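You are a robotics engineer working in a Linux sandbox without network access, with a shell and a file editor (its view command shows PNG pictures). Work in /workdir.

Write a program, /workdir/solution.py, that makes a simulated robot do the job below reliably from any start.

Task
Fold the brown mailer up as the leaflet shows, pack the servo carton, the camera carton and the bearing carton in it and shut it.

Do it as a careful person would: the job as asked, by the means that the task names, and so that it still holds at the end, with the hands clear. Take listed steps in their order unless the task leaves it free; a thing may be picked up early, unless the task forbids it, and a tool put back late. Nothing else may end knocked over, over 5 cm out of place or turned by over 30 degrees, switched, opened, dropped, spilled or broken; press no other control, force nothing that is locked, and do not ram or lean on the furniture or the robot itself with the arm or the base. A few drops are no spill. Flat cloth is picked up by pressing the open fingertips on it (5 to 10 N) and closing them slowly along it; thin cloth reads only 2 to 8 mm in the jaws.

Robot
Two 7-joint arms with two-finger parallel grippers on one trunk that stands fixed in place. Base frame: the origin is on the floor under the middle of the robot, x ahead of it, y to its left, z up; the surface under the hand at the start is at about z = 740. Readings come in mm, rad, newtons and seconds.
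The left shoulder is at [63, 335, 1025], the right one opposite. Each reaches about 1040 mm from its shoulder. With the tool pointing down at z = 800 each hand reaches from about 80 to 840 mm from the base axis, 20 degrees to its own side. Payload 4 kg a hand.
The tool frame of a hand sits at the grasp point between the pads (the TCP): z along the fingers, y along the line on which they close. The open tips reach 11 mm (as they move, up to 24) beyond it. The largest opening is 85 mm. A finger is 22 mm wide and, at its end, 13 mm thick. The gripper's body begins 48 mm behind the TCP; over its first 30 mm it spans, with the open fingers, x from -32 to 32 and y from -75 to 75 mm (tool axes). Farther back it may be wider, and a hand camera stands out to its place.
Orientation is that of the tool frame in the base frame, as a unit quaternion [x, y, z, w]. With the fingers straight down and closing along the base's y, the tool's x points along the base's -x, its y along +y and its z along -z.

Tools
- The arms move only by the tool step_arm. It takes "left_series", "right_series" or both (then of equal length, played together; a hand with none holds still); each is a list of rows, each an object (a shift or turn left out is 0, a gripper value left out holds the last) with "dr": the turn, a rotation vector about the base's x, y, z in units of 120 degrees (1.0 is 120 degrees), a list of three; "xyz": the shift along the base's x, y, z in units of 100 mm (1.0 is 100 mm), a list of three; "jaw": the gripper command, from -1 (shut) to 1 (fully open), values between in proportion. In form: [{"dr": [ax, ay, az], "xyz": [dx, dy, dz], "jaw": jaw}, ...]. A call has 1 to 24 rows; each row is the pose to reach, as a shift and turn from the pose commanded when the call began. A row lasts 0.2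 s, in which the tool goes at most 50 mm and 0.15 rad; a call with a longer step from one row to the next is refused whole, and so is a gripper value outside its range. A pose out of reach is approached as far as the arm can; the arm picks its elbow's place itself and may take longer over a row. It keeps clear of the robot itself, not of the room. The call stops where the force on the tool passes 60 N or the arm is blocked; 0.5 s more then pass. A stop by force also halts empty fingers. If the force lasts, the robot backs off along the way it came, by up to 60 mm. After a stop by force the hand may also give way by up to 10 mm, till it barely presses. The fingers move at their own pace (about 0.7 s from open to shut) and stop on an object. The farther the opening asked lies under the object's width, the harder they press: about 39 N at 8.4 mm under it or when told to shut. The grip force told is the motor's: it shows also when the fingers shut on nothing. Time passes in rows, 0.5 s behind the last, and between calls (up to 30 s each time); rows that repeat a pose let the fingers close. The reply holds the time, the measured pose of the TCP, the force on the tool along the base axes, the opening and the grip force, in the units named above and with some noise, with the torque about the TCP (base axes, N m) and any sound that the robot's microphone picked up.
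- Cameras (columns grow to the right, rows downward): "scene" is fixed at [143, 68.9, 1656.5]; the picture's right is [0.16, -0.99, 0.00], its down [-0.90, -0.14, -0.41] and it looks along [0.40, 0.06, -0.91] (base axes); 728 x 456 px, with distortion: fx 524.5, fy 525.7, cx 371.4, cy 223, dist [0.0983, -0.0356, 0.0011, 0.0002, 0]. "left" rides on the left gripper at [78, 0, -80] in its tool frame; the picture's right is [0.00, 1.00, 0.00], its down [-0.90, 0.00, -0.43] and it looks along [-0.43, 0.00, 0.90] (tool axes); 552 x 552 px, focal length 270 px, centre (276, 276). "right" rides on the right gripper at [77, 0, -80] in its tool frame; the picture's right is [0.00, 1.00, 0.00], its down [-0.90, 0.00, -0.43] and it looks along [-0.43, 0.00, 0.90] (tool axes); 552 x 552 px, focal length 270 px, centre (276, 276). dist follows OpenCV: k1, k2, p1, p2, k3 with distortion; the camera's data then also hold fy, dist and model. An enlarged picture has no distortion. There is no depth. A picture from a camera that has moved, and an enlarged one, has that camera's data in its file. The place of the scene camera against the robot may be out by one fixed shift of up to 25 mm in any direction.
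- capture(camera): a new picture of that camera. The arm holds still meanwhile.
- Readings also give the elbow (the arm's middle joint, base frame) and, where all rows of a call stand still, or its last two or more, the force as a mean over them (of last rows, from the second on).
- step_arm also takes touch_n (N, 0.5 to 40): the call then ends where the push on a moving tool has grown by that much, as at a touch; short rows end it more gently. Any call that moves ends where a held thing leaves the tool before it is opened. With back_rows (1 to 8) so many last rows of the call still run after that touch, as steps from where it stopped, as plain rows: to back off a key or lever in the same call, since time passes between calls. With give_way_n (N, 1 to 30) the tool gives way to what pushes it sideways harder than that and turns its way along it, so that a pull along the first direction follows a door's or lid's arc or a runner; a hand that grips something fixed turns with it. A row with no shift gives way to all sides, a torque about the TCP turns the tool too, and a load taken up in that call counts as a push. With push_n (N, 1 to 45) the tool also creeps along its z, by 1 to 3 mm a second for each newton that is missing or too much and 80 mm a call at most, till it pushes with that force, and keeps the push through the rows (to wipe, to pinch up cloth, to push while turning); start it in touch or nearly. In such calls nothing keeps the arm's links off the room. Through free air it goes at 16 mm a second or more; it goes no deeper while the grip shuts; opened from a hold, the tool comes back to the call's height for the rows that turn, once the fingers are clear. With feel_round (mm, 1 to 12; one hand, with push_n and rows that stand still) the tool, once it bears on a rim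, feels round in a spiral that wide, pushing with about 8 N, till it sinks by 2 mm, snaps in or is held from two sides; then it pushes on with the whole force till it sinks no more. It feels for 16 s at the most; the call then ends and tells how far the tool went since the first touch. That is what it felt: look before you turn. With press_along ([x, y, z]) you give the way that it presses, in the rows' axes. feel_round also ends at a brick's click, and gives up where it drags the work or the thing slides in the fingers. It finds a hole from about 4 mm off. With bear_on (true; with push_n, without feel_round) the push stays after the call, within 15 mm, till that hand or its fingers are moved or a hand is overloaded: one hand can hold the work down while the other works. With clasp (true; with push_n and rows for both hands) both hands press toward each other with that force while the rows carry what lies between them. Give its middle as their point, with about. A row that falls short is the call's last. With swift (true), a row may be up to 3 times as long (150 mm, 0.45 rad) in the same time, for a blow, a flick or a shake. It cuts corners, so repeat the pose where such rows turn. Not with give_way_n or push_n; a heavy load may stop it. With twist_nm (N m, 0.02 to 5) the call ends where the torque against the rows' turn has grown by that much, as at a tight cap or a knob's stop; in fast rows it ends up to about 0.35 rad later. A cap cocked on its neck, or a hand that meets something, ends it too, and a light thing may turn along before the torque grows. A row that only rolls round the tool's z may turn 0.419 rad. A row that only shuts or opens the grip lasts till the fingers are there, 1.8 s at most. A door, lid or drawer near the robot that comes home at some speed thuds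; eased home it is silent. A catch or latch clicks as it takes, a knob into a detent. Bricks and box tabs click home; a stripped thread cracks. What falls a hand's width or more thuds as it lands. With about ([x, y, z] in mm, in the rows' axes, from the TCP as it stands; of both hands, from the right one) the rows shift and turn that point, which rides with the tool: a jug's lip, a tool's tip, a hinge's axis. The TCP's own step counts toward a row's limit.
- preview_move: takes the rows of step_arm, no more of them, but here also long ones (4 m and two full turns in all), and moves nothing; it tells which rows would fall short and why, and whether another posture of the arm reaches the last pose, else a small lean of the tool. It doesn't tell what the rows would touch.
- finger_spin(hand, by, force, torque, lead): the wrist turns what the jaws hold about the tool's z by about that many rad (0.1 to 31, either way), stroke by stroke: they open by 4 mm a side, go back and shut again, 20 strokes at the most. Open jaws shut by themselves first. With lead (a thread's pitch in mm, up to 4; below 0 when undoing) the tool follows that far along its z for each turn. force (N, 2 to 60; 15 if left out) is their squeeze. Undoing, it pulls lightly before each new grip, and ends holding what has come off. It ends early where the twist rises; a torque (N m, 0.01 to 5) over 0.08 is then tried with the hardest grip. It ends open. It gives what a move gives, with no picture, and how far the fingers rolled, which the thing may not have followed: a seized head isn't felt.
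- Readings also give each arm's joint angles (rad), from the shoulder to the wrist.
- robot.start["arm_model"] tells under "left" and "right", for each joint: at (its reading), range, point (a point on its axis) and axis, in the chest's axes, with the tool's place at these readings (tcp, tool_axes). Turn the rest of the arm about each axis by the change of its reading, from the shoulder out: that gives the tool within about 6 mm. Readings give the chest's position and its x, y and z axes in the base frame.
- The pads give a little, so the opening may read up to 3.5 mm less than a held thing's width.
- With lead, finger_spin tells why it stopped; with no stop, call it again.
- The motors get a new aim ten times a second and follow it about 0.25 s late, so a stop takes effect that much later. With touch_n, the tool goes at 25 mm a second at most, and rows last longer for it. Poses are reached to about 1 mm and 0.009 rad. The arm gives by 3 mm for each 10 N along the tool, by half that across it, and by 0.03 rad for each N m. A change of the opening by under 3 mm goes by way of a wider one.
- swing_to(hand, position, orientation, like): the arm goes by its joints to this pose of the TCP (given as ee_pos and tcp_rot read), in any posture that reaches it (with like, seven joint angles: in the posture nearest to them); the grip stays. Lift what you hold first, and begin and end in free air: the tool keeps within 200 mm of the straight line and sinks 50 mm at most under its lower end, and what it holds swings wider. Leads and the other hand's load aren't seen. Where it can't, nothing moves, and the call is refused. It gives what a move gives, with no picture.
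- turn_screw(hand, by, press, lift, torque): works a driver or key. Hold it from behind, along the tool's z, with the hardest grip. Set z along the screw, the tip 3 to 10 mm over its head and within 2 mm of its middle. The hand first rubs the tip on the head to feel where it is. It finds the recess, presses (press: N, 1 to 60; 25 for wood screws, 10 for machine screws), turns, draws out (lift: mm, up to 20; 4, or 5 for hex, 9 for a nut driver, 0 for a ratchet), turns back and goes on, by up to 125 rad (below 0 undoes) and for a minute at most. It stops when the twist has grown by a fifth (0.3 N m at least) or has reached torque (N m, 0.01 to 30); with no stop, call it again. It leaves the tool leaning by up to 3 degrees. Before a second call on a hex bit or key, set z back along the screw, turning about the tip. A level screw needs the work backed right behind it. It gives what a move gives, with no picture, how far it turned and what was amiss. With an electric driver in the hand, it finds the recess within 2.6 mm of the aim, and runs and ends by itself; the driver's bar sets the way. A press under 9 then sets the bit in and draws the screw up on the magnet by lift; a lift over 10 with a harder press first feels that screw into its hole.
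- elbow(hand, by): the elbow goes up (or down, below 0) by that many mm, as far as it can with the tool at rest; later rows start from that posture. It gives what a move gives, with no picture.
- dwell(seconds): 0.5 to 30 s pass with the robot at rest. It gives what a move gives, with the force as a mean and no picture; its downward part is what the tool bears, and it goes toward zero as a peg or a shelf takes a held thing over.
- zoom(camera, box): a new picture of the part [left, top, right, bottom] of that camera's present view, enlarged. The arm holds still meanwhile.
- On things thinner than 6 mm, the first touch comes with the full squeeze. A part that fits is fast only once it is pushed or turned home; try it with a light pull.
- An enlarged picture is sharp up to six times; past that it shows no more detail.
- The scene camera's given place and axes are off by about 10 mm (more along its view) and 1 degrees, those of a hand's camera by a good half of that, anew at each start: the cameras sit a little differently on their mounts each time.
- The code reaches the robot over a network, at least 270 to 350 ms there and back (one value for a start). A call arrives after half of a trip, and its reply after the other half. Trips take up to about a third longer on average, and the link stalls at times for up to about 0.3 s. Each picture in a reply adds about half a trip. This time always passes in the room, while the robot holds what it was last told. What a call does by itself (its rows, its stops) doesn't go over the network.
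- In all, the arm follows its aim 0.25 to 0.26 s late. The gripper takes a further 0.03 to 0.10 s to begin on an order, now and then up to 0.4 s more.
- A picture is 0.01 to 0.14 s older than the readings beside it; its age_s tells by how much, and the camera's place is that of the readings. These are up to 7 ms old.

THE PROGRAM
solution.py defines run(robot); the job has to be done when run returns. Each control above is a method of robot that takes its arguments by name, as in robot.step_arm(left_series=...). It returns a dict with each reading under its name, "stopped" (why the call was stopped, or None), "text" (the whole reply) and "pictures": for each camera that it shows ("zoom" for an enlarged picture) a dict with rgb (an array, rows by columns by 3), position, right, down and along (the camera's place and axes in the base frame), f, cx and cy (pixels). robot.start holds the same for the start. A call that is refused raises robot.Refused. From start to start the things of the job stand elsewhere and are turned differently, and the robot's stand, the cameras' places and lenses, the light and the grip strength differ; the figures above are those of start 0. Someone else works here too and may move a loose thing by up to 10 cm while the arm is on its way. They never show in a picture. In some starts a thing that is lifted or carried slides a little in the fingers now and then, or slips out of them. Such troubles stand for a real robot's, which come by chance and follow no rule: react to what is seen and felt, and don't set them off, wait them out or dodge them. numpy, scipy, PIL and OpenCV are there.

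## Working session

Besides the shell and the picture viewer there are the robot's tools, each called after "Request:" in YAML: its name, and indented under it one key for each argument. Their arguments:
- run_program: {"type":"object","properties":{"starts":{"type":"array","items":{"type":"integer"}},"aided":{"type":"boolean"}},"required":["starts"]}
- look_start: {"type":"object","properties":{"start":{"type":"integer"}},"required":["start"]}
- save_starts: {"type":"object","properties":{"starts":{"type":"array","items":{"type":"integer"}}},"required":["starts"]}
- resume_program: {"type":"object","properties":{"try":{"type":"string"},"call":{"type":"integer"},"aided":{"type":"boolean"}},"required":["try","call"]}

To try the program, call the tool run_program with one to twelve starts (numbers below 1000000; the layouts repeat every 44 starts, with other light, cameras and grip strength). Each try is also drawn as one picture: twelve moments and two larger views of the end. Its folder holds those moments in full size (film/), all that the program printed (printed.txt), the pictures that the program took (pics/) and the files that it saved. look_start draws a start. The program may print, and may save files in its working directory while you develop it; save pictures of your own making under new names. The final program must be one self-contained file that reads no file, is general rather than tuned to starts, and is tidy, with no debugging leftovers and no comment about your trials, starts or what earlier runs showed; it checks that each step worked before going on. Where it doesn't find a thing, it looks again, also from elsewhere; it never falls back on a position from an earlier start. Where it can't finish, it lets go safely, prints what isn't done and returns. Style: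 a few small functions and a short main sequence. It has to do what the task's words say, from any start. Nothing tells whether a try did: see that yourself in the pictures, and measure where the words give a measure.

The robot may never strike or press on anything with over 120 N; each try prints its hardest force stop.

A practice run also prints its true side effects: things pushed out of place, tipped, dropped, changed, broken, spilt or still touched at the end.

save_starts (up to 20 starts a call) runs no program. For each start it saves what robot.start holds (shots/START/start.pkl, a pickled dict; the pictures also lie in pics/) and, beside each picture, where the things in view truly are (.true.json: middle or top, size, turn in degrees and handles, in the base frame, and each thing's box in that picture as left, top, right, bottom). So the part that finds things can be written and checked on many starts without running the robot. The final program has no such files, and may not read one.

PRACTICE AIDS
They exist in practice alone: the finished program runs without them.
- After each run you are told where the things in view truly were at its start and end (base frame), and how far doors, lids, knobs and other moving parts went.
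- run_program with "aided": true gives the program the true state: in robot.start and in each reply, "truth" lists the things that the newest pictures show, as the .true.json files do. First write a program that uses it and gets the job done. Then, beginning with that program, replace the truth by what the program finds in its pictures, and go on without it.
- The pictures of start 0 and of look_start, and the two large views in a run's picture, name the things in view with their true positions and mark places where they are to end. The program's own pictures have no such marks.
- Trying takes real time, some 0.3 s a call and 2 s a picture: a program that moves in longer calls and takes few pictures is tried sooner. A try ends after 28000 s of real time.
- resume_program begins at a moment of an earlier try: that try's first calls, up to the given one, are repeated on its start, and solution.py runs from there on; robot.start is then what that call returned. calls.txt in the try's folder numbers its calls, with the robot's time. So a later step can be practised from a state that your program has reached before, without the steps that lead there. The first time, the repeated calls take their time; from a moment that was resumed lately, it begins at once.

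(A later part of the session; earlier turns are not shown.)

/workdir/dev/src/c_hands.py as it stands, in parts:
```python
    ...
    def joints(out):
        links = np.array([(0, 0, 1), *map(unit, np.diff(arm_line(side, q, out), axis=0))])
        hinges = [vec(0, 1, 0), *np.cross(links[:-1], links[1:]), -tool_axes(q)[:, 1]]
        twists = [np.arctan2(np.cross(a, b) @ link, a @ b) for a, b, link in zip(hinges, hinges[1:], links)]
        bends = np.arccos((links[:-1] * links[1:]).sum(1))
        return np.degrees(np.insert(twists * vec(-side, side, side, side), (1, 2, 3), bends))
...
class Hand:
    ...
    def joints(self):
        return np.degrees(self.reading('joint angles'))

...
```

View /workdir/runs/058_start4/film.png

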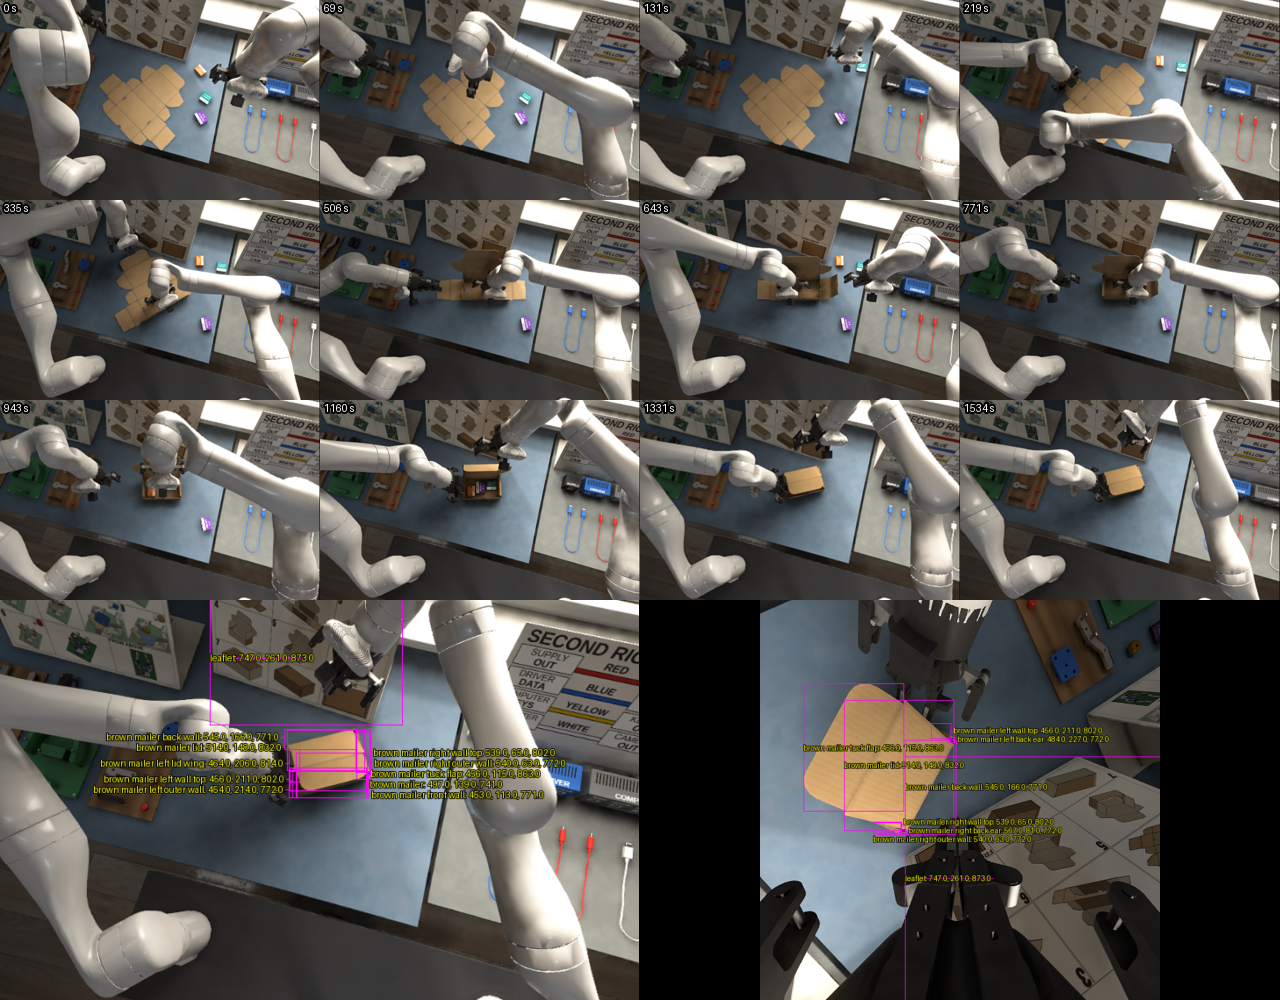

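```bash
cd /workdir; cat > dev/J <<'E'
#!/bin/bash
awk -F'#' -v a=$2 -v b=$3 '{split($2,x," "); if (x[1]>=a && x[1]<=b) print}' /workdir/runs/$1/joints.txt | if [ -z "$4" ]; then sed -E 's/\[ *-?[0-9]+( +-?[0-9]+){6} *\] e-?[0-9]+//g'; else cat; fi | sed -E 's/ +/ /g; s/\[ /[/g; s/step_ \| //' | cut -c1-190
E
chmod +x dev/J; for s in 0 4; do cut -c1-100 runs/058_start$s/log.txt | sed -n '/STEP 20/,$p' | grep -E 'fit|STEP|STOP' | head -24; done; dev/J 058_start4 553 580; dev/J 058_start0 564 584 j;  dev/J 058_start43 92 104; sed -n '/STEP 5/,$p' runs/058_start29/log.txt | cut -c1-160 | head -30
```

```text
#463 STEP 20 put_in right servo 4 5 10.5 t=970 17:27:21
#478   fit 1 m 1.44 d 0.3 [497.  199.6   9.9] err [ 1.   0.6 -0.1] 
#487   fit 1 m 1.26 d 0.9 [496.3 198.2  10. ] err [ 0.3 -0.8  0. ] 
#487 STEP 21 fold_wing left t=1029 17:27:54
#492   fit 1 m 1.09 d 0.6 [497.3 198.4   9.9] err [ 1.3 -0.6 -0.1] 
#495   fit 1 m 0.66 d 0.6 [497.1 198.4   9.9] err [ 1.1 -0.6 -0.1] 
#501   fit 1 m 1.22 d 0.6 [493.6 197.9  10. ] err [-3.4 -1.1 -0. ] 
#513   fit 1 m 1.32 d 0.6 [487.9 199.1  12.2] err [-6.1 -2.9  0.2] 
#513 STEP 22 fold_tuck right t=1097 17:28:55
#522   fit 1 m 1.07 d 0.5 [492.9 201.2  11.7] err [-1.1 -0.8 -0.3] 
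#526   fit 1 m 1.04 d 0.5 [494.3 201.   12.1] err [ 0.3 -1.   0.1] 
#532   fit 1 m 1.08 d 0.7 [491.  199.6  12.3] err [-3.  -1.4  0.3] 
#549   fit 1 m 1.11 d 0.5 [488.9 198.2  11.7] err [-6.1 -1.8 -0.3] 
#549 STEP 23 fold_wing right t=1207 17:30:19
#551   fit 1 m 1.11 d 0.4 [484.9 196.4  11.6] err [-10.1  -3.6  -0.4] 
#563   fit 1 m 1.16 d 0.3 [484.9 197.4  10.8] err [-9.1 -1.6 -0.2] 
#563 STEP 24 shut right t=1242 17:30:57
#565   fit 1 m 1.17 d 0.3 [484.4 197.1  10.8] err [-9.6 -1.9 -0.2] 
#599   fit 1 m 1.02 d 0.5 [492.3 199.4  10.7] err [-4.7 -0.6 -1.3] 
#603   fit 1 m 1.28 d 0.5 [496.7 198.6  11.1] err [-0.3 -1.4 -0.9] 
#611   fit 1 m 1.07 d 0.8 [497.6 198.7  12.3] err [ 0.6 -0.3  0.3] 
#636   fit 1 m 1.12 d 0.4 [498.3 197.9  12.4] err [ 1.3 -0.1  0.4] 
#648   fit 1 m 0.96 d 0.4 [497.8 197.1  12.2] err [ 0.8 -0.9  0.2] 
#651   fit 1 m 1.23 d 0.5 [498.1 197.3  12.4] err [ 1.1 -0.7  0.4] 
#451 STEP 20 put_in right servo 4 5 10.5 t=947 17:26:53
#464   fit 1 m 1.38 d 0.5 [469.9 138.9  15.3] err [-0.1 -0.1  0.3] 
#474   fit 1 m 1.07 d 1.0 [475.5 140.3  15.3] err [5.5 1.3 0.3] 
#475 STEP 21 fold_wing left t=982 17:27:13
#480   fit 1 m 1.13 d 0.4 [469.9 138.2  15.2] err [-0.1 -0.8  0.2] 
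#484   fit 1 m 1.10 d 0.6 [469.6 138.1  15.3] err [-0.4 -0.9  0.3] 
#490   fit 1 m 1.22 d 1.5 [472.7 139.   15.5] err [ 2.7 -0.  -0.5] 
#502   fit 1 m 1.21 d 1.7 [472.7 140.5  16.4] err [ 3.7  0.5 -0.6] 
#502 STEP 22 fold_tuck right t=1048 17:28:08
#511   fit 1 m 0.98 d 0.6 [469.  140.4  16.3] err [-0.   0.4 -0.7] 
#515   fit 1 m 1.08 d 0.8 [468.8 139.6  16.5] err [-0.2 -0.4 -0.5] 
#521   fit 1 m 1.02 d 1.2 [465.1 138.   16.7] err [-3.9 -2.   0.7] 
#538   fit 1 m 1.22 d 0.6 [462.  136.   16.3] err [-9.  -4.   0.3] 
#538 STEP 23 fold_wing right t=1159 17:29:29
#540   fit 1 m 1.25 d 0.3 [457.2 134.2  16.2] err [-13.8  -5.8   0.2] 
#552   fit 1 m 1.27 d 0.3 [455.  134.4  14.7] err [-14.   -3.6  -0.3] 
#552 STEP 24 shut right t=1195 17:30:06
#554   fit 1 m 1.19 d 0.3 [456.  135.1  14.6] err [-13.   -2.9  -0.4] 
#579   fit 1 m 0.24 d 1.4 [468.1 125.8  19.7] err [-23.9 -12.2  -8.3] 
#580   fit 3 m 0.99 d 0.2 [491.8 137.6  28.3] err [-0.2 -0.4  0.3] 
#594   fit 1 m 1.05 d 0.6 [491.8 136.3  28.1] err [-0.2 -1.7  0.1] 
#597   fit 1 m 1.53 d 0.8 [491.8 135.9  28. ] err [-0.2 -2.1  0. ] 
#604   fit 1 m 0.93 d 1.0 [490.5 136.7  28. ] err [-1.5 -1.3 -0. ] 
#623   fit 1 m 1.03 d 0.6 [492.3 135.8  27.9] err [-0.7 -2.2 -0.1] 
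#553 | [-2 92 61] F[-1 1 21] | [60 -20 250] F[0 -1 0] 
#555 | [-4 92 61] F[-1 2 20] | [92 -14 241] F[0 0 0] 
#556 | swing | [-4 92 61] F[-1 1 20] | [93 -15 240] F[0 0 0] 
#557 | [-4 92 61] F[-1 1 19] | [92 -15 149] F[0 0 0] 
#558 | [-4 92 61] F[0 0 20] | [-24 -15 124] F[-1 0 2] 
#559 | [-4 92 61] F[-1 0 20] | [-33 -15 125] F[-1 -1 2] 
#560 | [-4 92 61] F[-1 0 19] | [-15 -14 109] F[-3 1 4] 
#561 | [-3 92 61] F[0 0 19] | [-25 -15 84] F[-3 -2 4] 
#562 | [-3 92 61] F[-2 1 18] | [-41 -15 88] F[0 0 2] 
#563 | [-3 92 61] F[0 0 19] | [-44 -14 64] F[1 -1 6] 
#564 | dwell | [-3 92 61] F[0 0 19] | [-44 -14 64] F[1 -1 7] 
#565 | [-3 92 61] F[0 0 19] | [-45 -15 106] F[0 0 0] 
#566 | [-3 92 61] F[-1 0 20] | [-46 -15 111] F[0 1 1] 
#567 | [-3 92 60] F[-1 0 20] | [-82 -30 110] F[0 1 1] 
#568 | swing | [-3 92 61] F[0 1 19] | [-82 -30 110] F[-1 -1 0] 
#569 | [-3 92 60] F[0 1 20] | [-83 -29 50] F[-1 1 0] 
#570 | [-3 92 60] F[0 0 18] | [-63 -30 51] F[-5 -2 2] 
#571 | [-2 92 60] F[1 0 19] | [-82 -30 111] F[-1 0 0] 
#572 | [-6 94 93] F[0 0 0] | [-82 -30 110] F[0 0 1] 
#573 | [-5 94 140] F[0 0 0] | [-82 -30 110] F[0 0 0] 
#574 | swing | [-6 95 140] F[-1 0 0] | [-82 -30 110] F[0 0 0] 
#575 | [-20 220 139] F[0 0 0] | [-82 -30 110] F[0 0 0] 
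#576 | [-20 219 140] F[-1 0 0] | [0 -190 110] F[0 0 0] 
#577 | swing | [-20 219 140] F[0 0 0] | [1 -189 110] F[0 1 0] 
#564 | [-3 92 59] F[0 1 19] [-53 61 -75 115 57 49 -149] e210 | [60 -20 249] F[1 1 0] [21 63 -71 38 42 82 133] e194
#566 | [-2 92 59] F[-1 1 21] [-53 61 -75 115 57 49 -149] e210 | [95 -16 239] F[-2 1 0] [32 66 -58 14 36 93 53] e173
#567 | [-2 92 59] F[0 0 20] [-53 61 -75 115 57 49 -149] e210 | [93 -17 150] F[0 0 0] [24 69 -60 35 37 77 49] e158
#568 | [-2 92 59] F[-1 0 21] [-53 61 -75 115 57 49 -149] e212 | [-25 -13 125] F[0 0 0] [29 59 -53 57 40 74 30] e218
#569 | [-2 92 59] F[-1 1 19] [-53 61 -75 115 57 49 -149] e212 | [-34 -14 127] F[-2 0 3] [28 59 -54 59 40 73 29] e221
#570 | [-2 92 59] F[-1 1 19] [-53 61 -75 115 57 49 -149] e212 | [-14 -15 109] F[-1 0 3] [29 54 -48 72 49 58 19] e248
#571 | [-2 92 59] F[0 1 20] [-53 61 -75 115 57 49 -149] e212 | [-27 -15 83] F[-1 0 1] [43 47 -30 95 77 39 -20] e294
#572 | [-2 92 59] F[0 1 20] [-53 61 -75 115 57 49 -149] e212 | [-41 -14 90] F[1 -1 1] [28 62 -55 64 44 68 25] e202
#573 | [-2 93 59] F[0 1 19] [-53 61 -75 115 57 49 -149] e212 | [-40 -14 71] F[5 0 14] [27 63 -54 67 47 65 23] e197
#574 | dwell | [-2 93 59] F[-1 1 19] [-53 61 -75 115 57 49 -149] e212 | [-40 -14 71] F[5 0 13] [27 63 -54 67 47 65 23] e200
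#575 | [-2 93 59] F[-1 2 20] [-53 61 -75 115 57 49 -149] e212 | [-45 -14 100] F[1 1 0] [27 61 -56 64 44 69 25] e208
#576 | [-2 93 59] F[-2 1 20] [-53 61 -75 115 57 49 -149] e212 | [-46 -13 111] F[1 0 0] [28 60 -56 64 44 70 25] e210
#577 | [-2 93 59] F[-2 1 20] [-53 61 -75 115 57 49 -149] e212 | [-84 -32 111] F[0 0 0] [32 57 -53 66 44 76 21] e230
#578 | swing | [-2 93 59] F[-1 0 20] [-53 61 -75 115 57 49 -149] e212 | [-81 -30 110] F[0 0 0] [28 67 -74 65 62 86 13] e173
#579 | [-2 93 59] F[0 0 19] [-53 61 -75 115 57 49 -149] e212 | [-84 -30 50] F[0 0 0] [27 71 -71 69 65 81 10] e147
#580 | [-1 93 59] F[0 1 19] [-53 61 -75 115 57 49 -150] e211 | [-63 -30 51] F[-5 -4 3] [28 72 -71 65 65 82 13] e136
#581 | [-1 93 59] F[0 1 19] [-53 61 -75 115 57 49 -150] e211 | [-82 -31 112] F[1 0 1] [28 66 -74 65 62 87 13] e178
#582 | [-3 92 87] F[1 0 0] [-54 59 -79 113 54 53 -149] e223 | [-81 -31 112] F[0 0 -1] [28 66 -74 65 62 87 13] e172
#583 | [-2 93 140] F[-1 -1 0] [-56 55 -85 110 47 59 -145] e248 | [-81 -31 112] F[0 -1 1] [28 66 -74 65 62 87 13] e172
#92 | [-131 29 5] F[0 1 0] | [29 -15 0] F[-4 -4 24] 
#93 | [-129 30 -1] F[0 0 0] | [30 -15 0] F[-4 -4 24] 
#94 | [-130 31 -3] F[0 0 0] | [30 -15 0] F[-4 -4 23] 
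#95 | [-130 30 -5] F[0 0 0] | [30 -15 0] F[-4 -4 24] 
#96 | [-130 30 -6] F[0 0 0] | [30 -15 0] F[-4 -4 24] 
#97 | [-130 30 -8] F[0 0 0] | [30 -15 0] F[-4 -4 24] 
#98 | [-130 30 -11] F[0 0 0] | [30 -15 0] F[-3 -4 24] 
#99 | [-130 30 -12] F[0 0 0] | [30 -15 0] F[-3 -4 23] 
#100 | [-130 30 -13] F[0 0 0] | [30 -15 0] F[-3 -4 23] 
#101 | [-130 31 -15] F[0 0 0] | [30 -15 0] F[-3 -4 23] 
#102 | [-96 31 47] F[0 0 1] | [30 -16 0] F[-3 -4 23] 
#103 | [-136 31 20] F[0 1 0] | [30 -16 0] F[-2 -4 23] 
#104 STEP 5 raise_back left t=277 17:18:18
#106   fit 1 m 1.07 d 0.2 [430.4 139.4   4.6] err [ 1.4 -0.6 -0.4] 
#111   fit 1 m 1.09 d 0.4 [431.9 139.7   4.6] err [ 1.9 -0.3 -0.4] 
#121   fit 1 m 1.27 d 0.5 [428.1 140.9   5.3] err [2.1 0.9 0.3] 
#121  confirm tuck 28 | Fr 88/88 Tu 27/28 LFE -8/-8
#122 held-stop
#125   fit 1 m 1.01 d 0.4 [427.9 139.8   5.3] err [ 1.9 -0.2  0.3] 
#132   fit 1 m 0.97 d 0.2 [427.7 139.8   5.4] err [ 1.7 -0.2  0.4] 
#143   fit 1 m 0.73 d 0.5 [442.4 141.8   4.1] err [15.4  0.8 -0.9] 
#143  confirm back 118 | Fr 88/76 Ba 78/118 Li 16/9 Tu -6/0 LW 0/3 RFE 1/-3
#146 held-stop
#148 STEP 6 move_on t=390 17:19:48
#151   fit 1 m 0.01 d 6.7 [437.  141.5   1.9] err [10.   0.5 -3.1] 
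#153   fit 3 m 0.07 d 1.3 [440.6 254.2  37.7] err [ 13.6 113.2  32.7] 
#153 FAILED the mailer is not seen [-50 333 280] F[0 0 1] [-55 -36 101] F[0 0 1] [ -78.   51. -110.  102.   47.   98.  146.] [ 22.  59. -67.  79.  54.  76.   3.
#163   fit 1 m 0.00 d 8.1 [442.4 141.8   4.1] err [15.4  0.8 -0.9] 
#165   fit 3 m 0.42 d 0.9 [423.4 188.1   5.4] err [-3.6 47.1  0.4] 
#165 FAILED the mailer is not seen [-49 332 280] F[-1  1  0] [-52 -33 100] F[1 1 0] [ -77.   51. -110.  101.   47.   98.  146.] [ 22.  60. -67.  79.  55.  76.  
#175   fit 1 m 0.00 d 8.1 [442.4 141.8   4.1] err [15.4  0.8 -0.9] 
#177   fit 3 m 0.06 d 1.1 [440.5 254.4  37.4] err [ 13.5 113.4  32.4] 
#177 FAILED the mailer is not seen [-49 334 279] F[0 0 0] [-54 -36 101] F[ 0 -1 -1] [ -78.   51. -110.  102.   47.   98.  146.] [ 22.  60. -68.  79.  56.  77.  
#187   fit 1 m 0.00 d 8.1 [442.4 141.8   4.1] err [15.4  0.8 -0.9] 
#189   fit 3 m 0.07 d 1.4 [411.5 197.  -14.7] err [-15.5  56.  -19.7] 
#189 FAILED the mailer is not seen [-49 333 280] F[0 0 0] [-53 -36 101] F[0 0 1] [ -78.   51. -110.  102.   47.   97.  146.] [ 22.  60. -68.  79.  55.  77.   3.
#190 angles Fr 88/76 Ba 77/118 Li 16/9 Tu -6/0 LFE -8/-8 LW 0/3 RFE 1/-3
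#190 END t=450 17:20:27
```

```bash
cd /workdir/dev; wc -l src/*; cat src/a_geometry.py src/b_vision.py
```

```text
  182 src/a_geometry.py
  247 src/b_vision.py
  221 src/c_hands.py
  116 src/d_plan.py
   93 src/e_look.py
  144 src/f_cartons.py
  330 src/g_fold.py
   70 src/h_main.py
 1403 total
"""Folds the mailer, packs the three cartons into it and shuts it.

Lengths are in mm and angles in degrees; heights count from the table top. The mailer's own
frame lies in the middle of its floor, with x toward the lid and y to the left.
"""
import itertools
import re

import cv2
import numpy as np
from scipy.spatial.transform import Rotation

TABLE = np.array([0, 0, 740.0])
SIDE = {'left': 1, 'right': -1}


class Failed(Exception):
    """A step did not work; the text says what is not done."""


# ---------------------------------------------------------------- geometry

def vec(*values):
    return np.array(values, float)


def unit(vector):
    return vector / np.linalg.norm(vector)


def sin(angle):
    return np.sin(np.radians(angle))


def cos(angle):
    return np.cos(np.radians(angle))


def wrap(angle, period=360):
    return (angle + period / 2) % period - period / 2


def turn(rotation_vector):
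    return cv2.Rodrigues(np.radians(vec(*rotation_vector)))[0]


def grid(*axes):
    return np.stack(np.meshgrid(*axes, indexing='ij'), -1).reshape(-1, len(axes)).astype(float)


def place(points, spots):
    """Points of a thing in the base frame, for one (x, y, yaw) of the thing or for many."""
    x, y, yaw = np.moveaxis(np.asarray(spots, float)[..., None], -2, 0)
    px, py, pz = np.asarray(points, float).T
    return np.stack(np.broadcast_arrays(x + cos(yaw) * px - sin(yaw) * py,
                                        y + sin(yaw) * px + cos(yaw) * py, pz), -1)


def pose(x, y, z, lean_x=0, lean_y=0, azimuth=180, gap=0):
    """A hand's pose: where its fingertips are, the way the tool's back leans, the side its
    camera is on, and the opening of the fingers."""
    return vec(x, y, z, lean_x, lean_y, azimuth, gap)


def shift(x=0, y=0, z=0):
    return vec(x, y, z, 0, 0, 0, 0)


def with_gap(q, gap):
    return vec(*q[:6], gap)


class Frame:
    """The place of a thing on the table."""

    def __init__(self, x, y, yaw):
        self.spot = vec(x, y, yaw)

    def along(self, x, y):
        return place([(x, y, 0)], (0, 0, self.spot[2]))[0, :2]

    def at(self, x, y, z, lean_x=0, lean_y=0, azimuth=180, gap=0):
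        """A hand's pose that is given in this frame."""
        return pose(*place([(x, y, z)], self.spot)[0], *self.along(lean_x, lean_y),
                    azimuth + self.spot[2], gap)

    def local(self, spot):
        """The x and y of a place in this frame."""
        return place([(*(spot - self.spot)[:2], 0)], (0, 0, -self.spot[2]))[0, :2]

    def near(self, spot, mm, degrees):
        error = self.spot - spot
        return np.hypot(*error[:2]) < mm and abs(wrap(error[2])) < degrees


# ---------------------------------------------------------------- the mailer

def list_panels():
    """name: (the panel it hangs on, the way it points, how far out its crease is, outline)"""
    def scaled(points, sx, sy):
        return [(sx * x, sy * y) for x, y in points]

    def across(points):
        return points + scaled(points[::-1], 1, -1)

    def lengthwise(points):
        return points + scaled(points[::-1], -1, 1)

    panels = {
        'floor': (None, (0, 0), 0, across([(-51.2, 87.2), (51.2, 87.2)])),
        'front': ('floor', (-1, 0), 51.2, across(
            [(-51.2, 84.6), (-111.8, 84.6), (-111.8, 11.3), (-106, 9.5), (-101.5, 3)])),
        'back': ('floor', (1, 0), 51.2, across([(51.2, 84.6), (111.7, 84.6)])),
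        'lid': ('back', (1, 0), 111.7, across([(111.7, 77.7), (211.4, 77.7)])),
        'tuck': ('lid', (1, 0), 211.4, across(
            [(211.4, 72.8), (244, 72.8), (252.5, 70.7), (259.7, 65.7), (264, 59.5), (266, 51)]))}
    ear = [(54.5, 84.6), (55.5, 129), (58.4, 131.4), (94, 131.4), (108.4, 106.8), (109.8, 84.6)]
    wing = [(115, 77.7), (115.5, 84), (119.7, 95.5), (124.9, 103.1), (132.3, 111), (143.1, 120),
            (155.5, 128.8), (187, 128.8), (206, 77.7)]
    for side, s in SIDE.items():
        for name, parent, crease, outline in (
                ('front ear', 'front', 84.6, scaled(ear, -1, 1)),
                ('back ear', 'back', 84.6, ear),
                ('wing', 'lid', 77.7, wing),
                ('outer', 'floor', 87.2, lengthwise([(52.6, 87.2), (52.6, 147.8)])),
                ('ridge', side + ' outer', 147.8, lengthwise([(48.7, 147.8), (48.7, 153.2)])),
                ('inner', side + ' ridge', 153.2,
                 lengthwise([(48.5, 153.2), (45.5, 212), (10, 212), (8, 214.5)]))):
            panels[f'{side} {name}'] = (parent, (0, s), crease, scaled(outline, 1, s))
    return panels


def rim_of(outline, spacing=7):
    """Points along an outline, each with the direction that points out of it."""
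    corners = np.c_[outline, np.ones(len(outline))]
    up = (0, 0, np.sign(cv2.contourArea(np.float32(outline), oriented=True)))
    points, outward = [], []
    for a, b in zip(corners, np.roll(corners, -1, 0)):
        length = np.linalg.norm(b - a)
        count = int(length / spacing)
        points += [a + (b - a) * (k + .5) / count for k in range(count)]
        outward += [np.cross(b - a, up) / length] * count
    return np.array(points), np.array(outward)


PANELS = list_panels()
RIMS = {name: rim_of(panel[3]) for name, panel in PANELS.items()}
CREASES = list(PANELS)[1:]


class Mailer(Frame):
    """The mailer's place and the angles of its creases, with the doubt about each angle."""

    def __init__(self, x, y, yaw, angles=None):
        super().__init__(x, y, yaw)
        self.angles = dict.fromkeys(CREASES, 0.0) | (angles or {})
        self.doubt = dict.fromkeys(CREASES, .3)

    def expect(self, angles, doubt):
        self.angles.update(angles)
        self.doubt.update(dict.fromkeys(angles, doubt))

    def hinged(self):
        """The turn and shift of each panel from where it lies in the flat blank."""
        moves = {'floor': (np.eye(3), np.zeros(3))}
        for name in CREASES:
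            parent, (dx, dy), crease, _ = PANELS[name]
            fold, hinge = turn(vec(dy, -dx, 0) * self.angles[name]), vec(dx * crease, dy * crease, 1)
            turned, shifted = moves[parent]
            moves[name] = turned @ fold, shifted + turned @ (hinge - fold @ hinge)
        return moves

    def outlines(self):
        return [place(np.c_[PANELS[name][3], np.ones(len(PANELS[name][3]))] @ turned.T + shifted, self.spot)
                for name, (turned, shifted) in self.hinged().items()]

    def rim(self, out=0.0, up=0.0):
        """The edge points of all panels in the mailer's frame, moved out of and off each panel."""
        return np.vstack([(RIMS[name][0] + out * RIMS[name][1] + (0, 0, up)) @ turned.T + shifted
                          for name, (turned, shifted) in self.hinged().items()])


# ---------------------------------------------------------------- seeing

CARD, MAT = 1, -1


class Camera:
    """What is learnt about a camera: the shift and turn of its mount, the shift of its arm's
    readings, and its colour cast."""
    DOUBT = [4, 4, 8, .5, .5, .5, 1.5, 1.5, 1.5]

    def __init__(self):
        self.error, self.cast = np.zeros(9), 0.0


class View:
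    """A picture, with its pixels sorted into brown card, blue mat and all else."""

    def __init__(self, picture, camera):
        self.picture, self.camera = picture, camera
        self.axes = np.array([picture['right'], picture['down'], picture['along']])
        self.rgb = cv2.GaussianBlur(np.float32(picture['rgb']), (0, 0), .7) + 4
        self.warmth = self.rgb[..., 0] - self.rgb[..., 2]
        self.sort_pixels()

    def sort_pixels(self):
        red, green, blue = np.moveaxis(np.log(self.rgb), 2, 0)
        self.tint, self.greenness = red - blue - self.camera.cast, green - (red + blue) / 2
        plain = (abs(self.greenness - .04) < .12) & (self.rgb.max(2) > 30)
        warm = self.tint > np.where(self.rgb[..., 0] > 250, .1, .2)
        self.kind = np.float32(CARD * (plain & warm & (self.tint < 1.2))
                               + MAT * (plain & (self.tint < -.1) & (self.tint > -.8)))

    def local(self, points):
        mount, twist, arm = self.camera.error.reshape(3, 3)
        return (points + (TABLE + arm - self.picture['position'])) @ (turn(twist) @ self.axes).T + mount

    def project(self, points):
        picture, local = self.picture, self.local(points)
        x, y = np.moveaxis(local[..., :2] / np.maximum(local[..., 2:], 10), -1, 0)
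        if 'dist' in picture:
            k1, k2, p1, p2, k3 = picture['dist']
            r2 = np.minimum(x * x + y * y, 1.5)
            gain = 1 + r2 * (k1 + r2 * (k2 + r2 * k3))
            x, y = (x * gain + 2 * p1 * x * y + p2 * (r2 + 2 * x * x),
                    y * gain + 2 * p2 * x * y + p1 * (r2 + 2 * y * y))
        return np.stack([picture['cx'] + picture['f'] * x,
                         picture['cy'] + picture.get('fy', picture['f']) * y], -1) - .5

    def cover(self, outlines):
        """The pixels that these outlines fill."""
        mask = np.zeros(self.kind.shape, np.uint8)
        for outline in outlines:
            if self.local(outline)[:, 2].min() > 10:
                cv2.fillPoly(mask, [np.int32(self.project(outline) * 16)], 1, shift=4)
        return mask


def read(image, pixels, smooth=False):
    """The image's values at rows of pixels; 0 outside it."""
    return cv2.remap(image, np.float32(pixels), None, cv2.INTER_LINEAR if smooth else cv2.INTER_NEAREST)


def search(views, mailer, spots):
    """Of these places, the one where most of the mailer's edges have card inside and mat outside."""
    inner, outer, scores = mailer.rim(-10)[::6], mailer.rim(14)[::6], []
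    for some in np.array_split(spots, len(spots) // 4000 + 1):
        pairs = [read(view.kind, view.project(place(inner, some)))
                 - read(view.kind, view.project(place(outer, some))) for view in views]
        scores.append((np.hstack(pairs) == CARD - MAT).sum(1))
    return spots[np.hstack(scores).argmax()]


def match_edges(view, mailer, reach):
    """Looks for the step from card to mat near each point of the mailer's expected silhouette.
    Gives the points found, the way out at each, where the step lies that way and how sure it is,
    and the share of the points in sight that were found."""
    points, beside, above = (place(mailer.rim(*by), mailer.spot) for by in ((0, 0), (1, 0), (0, 1)))
    pixels = view.project(points)
    tangent = view.project(points + np.cross(above - points, beside - points)) - pixels
    way = tangent[:, ::-1] * (1, -1) / (np.linalg.norm(tangent, axis=1, keepdims=True) + 1e-9)
    mask = np.float32(view.cover(mailer.outlines()))
    way *= np.diff(read(mask, pixels[:, None] + vec(3, -3)[:, None] * way[:, None]))
    line = pixels[:, None] + np.arange(-reach - 3, reach + 4)[:, None] * way[:, None]
    kind, warmth = (np.lib.stride_tricks.sliding_window_view(values, 7, 1)
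                    for values in (read(view.kind, line), read(view.warmth, line, True)))
    step = (kind[..., 0] == CARD) & (kind[..., 6] == MAT)
    strength = step * (warmth[..., :3].sum(2) - warmth[..., 4:].sum(2))
    best = (strength * np.exp(-np.linspace(-1, 1, 2 * reach + 1) ** 2 / 2)).argmax(1)
    found = np.flatnonzero(strength.max(1) > 40)
    profile = warmth[found, best[found]]
    card_share = ((profile - profile[:, 6:]) / (profile[:, :1] - profile[:, 6:])).clip(0, 1)
    thickness = abs(((view.project(above) - pixels) * way).sum(1))[found]
    offset = best[found] - reach - 3.5 + card_share.sum(1) - thickness
    noise = np.hypot(.5, .5 * view.picture['f'] / view.local(points[found])[:, 2])
    in_sight = way.any(1) & (kind[:, reach, [0, 6]] != 0).all(1)
    return found, way[found], (pixels[found] * way[found]).sum(1) + offset, noise, in_sight.sum()


def fit(views, mailer, cameras=(), reaches=(14, 14, 8, 8, 4, 3, 3)):
    """Moves and bends the mailer, and corrects these cameras, till its edges match the views.
    Gives the share of the visible edges that match, and how far off its place may be."""
    def put(values):
        mailer.spot = values[:3]
        mailer.angles = dict(zip(CREASES, values[3:]))
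        for camera, error in zip(cameras, values[3 + len(CREASES):].reshape(-1, 9)):
            camera.error = error

    def misses(values):
        put(values)
        points = place(mailer.rim(), mailer.spot)
        return np.hstack([((view.project(points[found]) * way).sum(1) - seen) / noise
                          for view, (found, way, seen, noise, _) in zip(views, matches)])

    values = expected = np.hstack([mailer.spot, [mailer.angles[name] for name in CREASES],
                                   *[camera.error for camera in cameras]])
    doubt = np.hstack([5, 5, 2, [mailer.doubt[name] for name in CREASES], Camera.DOUBT * len(cameras)])
    for reach in reaches:
        matches = [match_edges(view, mailer, reach) for view in views]
        miss = misses(values)
        slopes = np.stack([(misses(values + nudge) - miss) / .01 for nudge in .01 * np.eye(len(values))], 1)
        weighted = slopes.T / (1 + (3 * miss / reach) ** 2)
        spread = np.linalg.inv(weighted @ slopes + np.diag(doubt ** -2))
        values = values - spread @ (weighted @ miss + (values - expected) / doubt ** 2)
        put(values)
    matched = (abs(miss) < 2.5).sum() / max(sum(match[4] for match in matches), 30)
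    return matched, np.sqrt(np.diag(spread)[:3] @ (1, 1, 4))


def likeliest_angle(views, mailer, crease, usual):
    """The angle of this crease at which the mailer covers the most card and the least mat."""
    def overlap(angle):
        outlines = Mailer(*mailer.spot, mailer.angles | {crease: angle}).outlines()
        return sum((core * view.cover(outlines)).sum() for view, core in zip(views, cores)) - 5 * abs(angle - usual)

    square = np.ones((7, 7), np.uint8)
    cores = [cv2.erode(view.kind, square).clip(0, 1) + cv2.dilate(view.kind, square).clip(-1, 0) for view in views]
    return max(range(usual % 5, usual + 35, 5), key=overlap)


def learn_casts(views, mailer):
    """Sets each camera's colour cast from the tints of the blank and of the mat around it."""
    inner, outer = (place(mailer.rim(out), mailer.spot) for out in (-10, 14))
    for camera in {view.camera for view in views}:
        tints = np.hstack([read(view.tint, view.project(np.stack([inner, outer])))
                           for view in views if view.camera is camera])
        card, mat = tints[:, (tints[0] > .1) & (tints[1] < .1) & (tints[1] != 0)]
        if len(mat) > 30:
            camera.cast += (np.median(card) + 2 * np.median(mat)) / 3
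    for view in views:
        view.sort_pixels()


# ---------------------------------------------------------------- the table and the cartons

CELL = 5
MAP_X, MAP_Y = np.arange(100, 950, CELL), np.arange(-450, 700, CELL)
MAP = grid(MAP_X, MAP_Y, [0]).reshape(len(MAP_X), len(MAP_Y), 3)
CARTONS = {'camera': (46, 46, 16), 'bearing': (50, 36, 16), 'servo': (56, 42, 21)}


def cells(points):
    return (points[..., 1::-1] - (MAP_Y[0], MAP_X[0])) / CELL


def patches(outlines):
    """The map's cells under these outlines."""
    mask = np.zeros(MAP.shape[:2], np.uint8)
    for outline in outlines:
        cv2.fillPoly(mask, [np.int32(cells(outline).round())], 1)
    return mask


def filled(mask, size):
    """The mask with its holes and bays of less than so many cells filled."""
    return cv2.morphologyEx(np.uint8(mask), cv2.MORPH_CLOSE, np.ones((size, size), np.uint8))


def depth_in(mask):
    """How far each cell lies inside the mask; below 0 outside it."""
    inside, outside = (cv2.distanceTransform(np.uint8(part), cv2.DIST_L2, 5) for part in (mask > 0, mask == 0))
    return (inside - outside) * CELL


def distance_to(spot):
    return np.linalg.norm(MAP[..., :2] - spot[:2], axis=2)


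def mat_seen(views, mailer):
    """The cells where the mat is bare or lies under the mailer, and the mat's front edge."""
    square = np.ones((5, 5), np.uint8)
    bare = np.max([cv2.morphologyEx(np.uint8(read(view.kind, view.project(MAP)) == MAT), cv2.MORPH_OPEN, square)
                   for view in views], 0)
    _, parts = cv2.connectedComponents(filled(bare | patches(mailer.outlines()), 5))
    mat = parts == parts.flat[distance_to(mailer.spot).argmin()]
    front = MAP_X[((mat & bare).sum(1) > 30).argmax()]
    return mat & (MAP[..., 0] >= front), front


def carton_pixels(view, mailer, name):
    """1 where the view shows this carton's colour, 0.5 for white, -1 for the mat, the mailer and
    the other cartons, and a little less than 0 for all else."""
    tint, greenness, red = view.tint, view.greenness, view.rgb[..., 0]
    on_mailer = (cv2.dilate(view.cover(mailer.outlines()), np.ones((5, 5))) > 0) & (view.kind == CARD)
    bright = red > min(1.3 * np.median(red[view.kind == MAT]), 250)
    colours = {'camera': (greenness > .14) & (tint < -.15),
               'bearing': (abs(greenness - .15) < .3) & (tint > np.where(bright, .25, .7)) & ~on_mailer,
               'servo': (greenness < -.14) & (tint < .1)}
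    other = (view.kind == MAT) | on_mailer | np.any(list(colours.values()), 0)
    return np.float32(np.select([view.rgb.max(2) < 35, colours[name], other, bright], [-.01, 1, -1, .5], -.1))


def carton_corners(name):
    length, width, height = CARTONS[name]
    return grid((-length / 2, length / 2), (-width / 2, width / 2), (0, height))


def find_carton(views, mailer, name, within):
    """The place of a carton whose middle lies in these cells of the map, or None."""
    images = [carton_pixels(view, mailer, name) for view in views]
    tops = np.array([read(image, view.project(MAP + (0, 0, CARTONS[name][2])))
                     for view, image in zip(views, images)])
    seen = np.maximum((tops != 0).sum(0), 1)
    colour, ground = (np.float32((tops == value).sum(0) / seen) for value in (1, -1))
    middle, large = (cv2.boxFilter(3 * colour - .5 * ground, -1, (n, n), normalize=False) for n in (15, 23))
    island = (cv2.blur(colour, (7, 7)) - (large - middle) / 304 - .4) * within
    if island.max() < .15:
        return None

    def overlap(spot):
        total = 0
        for view, image in zip(views, images):
            corners = view.project(place(carton_corners(name), spot)) * 2
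            (left, top), (right, bottom) = np.int32(corners.min(0) - 2), np.int32(corners.max(0) + 3)
            if max(right - left, bottom - top) < 600:
                mask = np.zeros((bottom - top, right - left), np.uint8)
                cv2.fillConvexPoly(mask, cv2.convexHull(np.int32((corners - (left, top)) * 16)), 1, shift=4)
                part = cv2.warpAffine(image, np.float32([[2, 0, -left], [0, 2, -top]]), mask.shape[::-1])
                total += (part * mask).sum()
        return total

    spot = MAP.reshape(-1, 3)[island.argmax()]
    spot = max(spot + grid((-8, 0, 8), (-8, 0, 8), range(0, 180, 15)), key=overlap)
    for size in (4, 3, 2, 1.5, 1, .5):
        spot = max(spot + size * grid((0, -1, 1), (0, -1, 1), (0, -1.5, 1.5)), key=overlap)
    return Frame(*spot)
```

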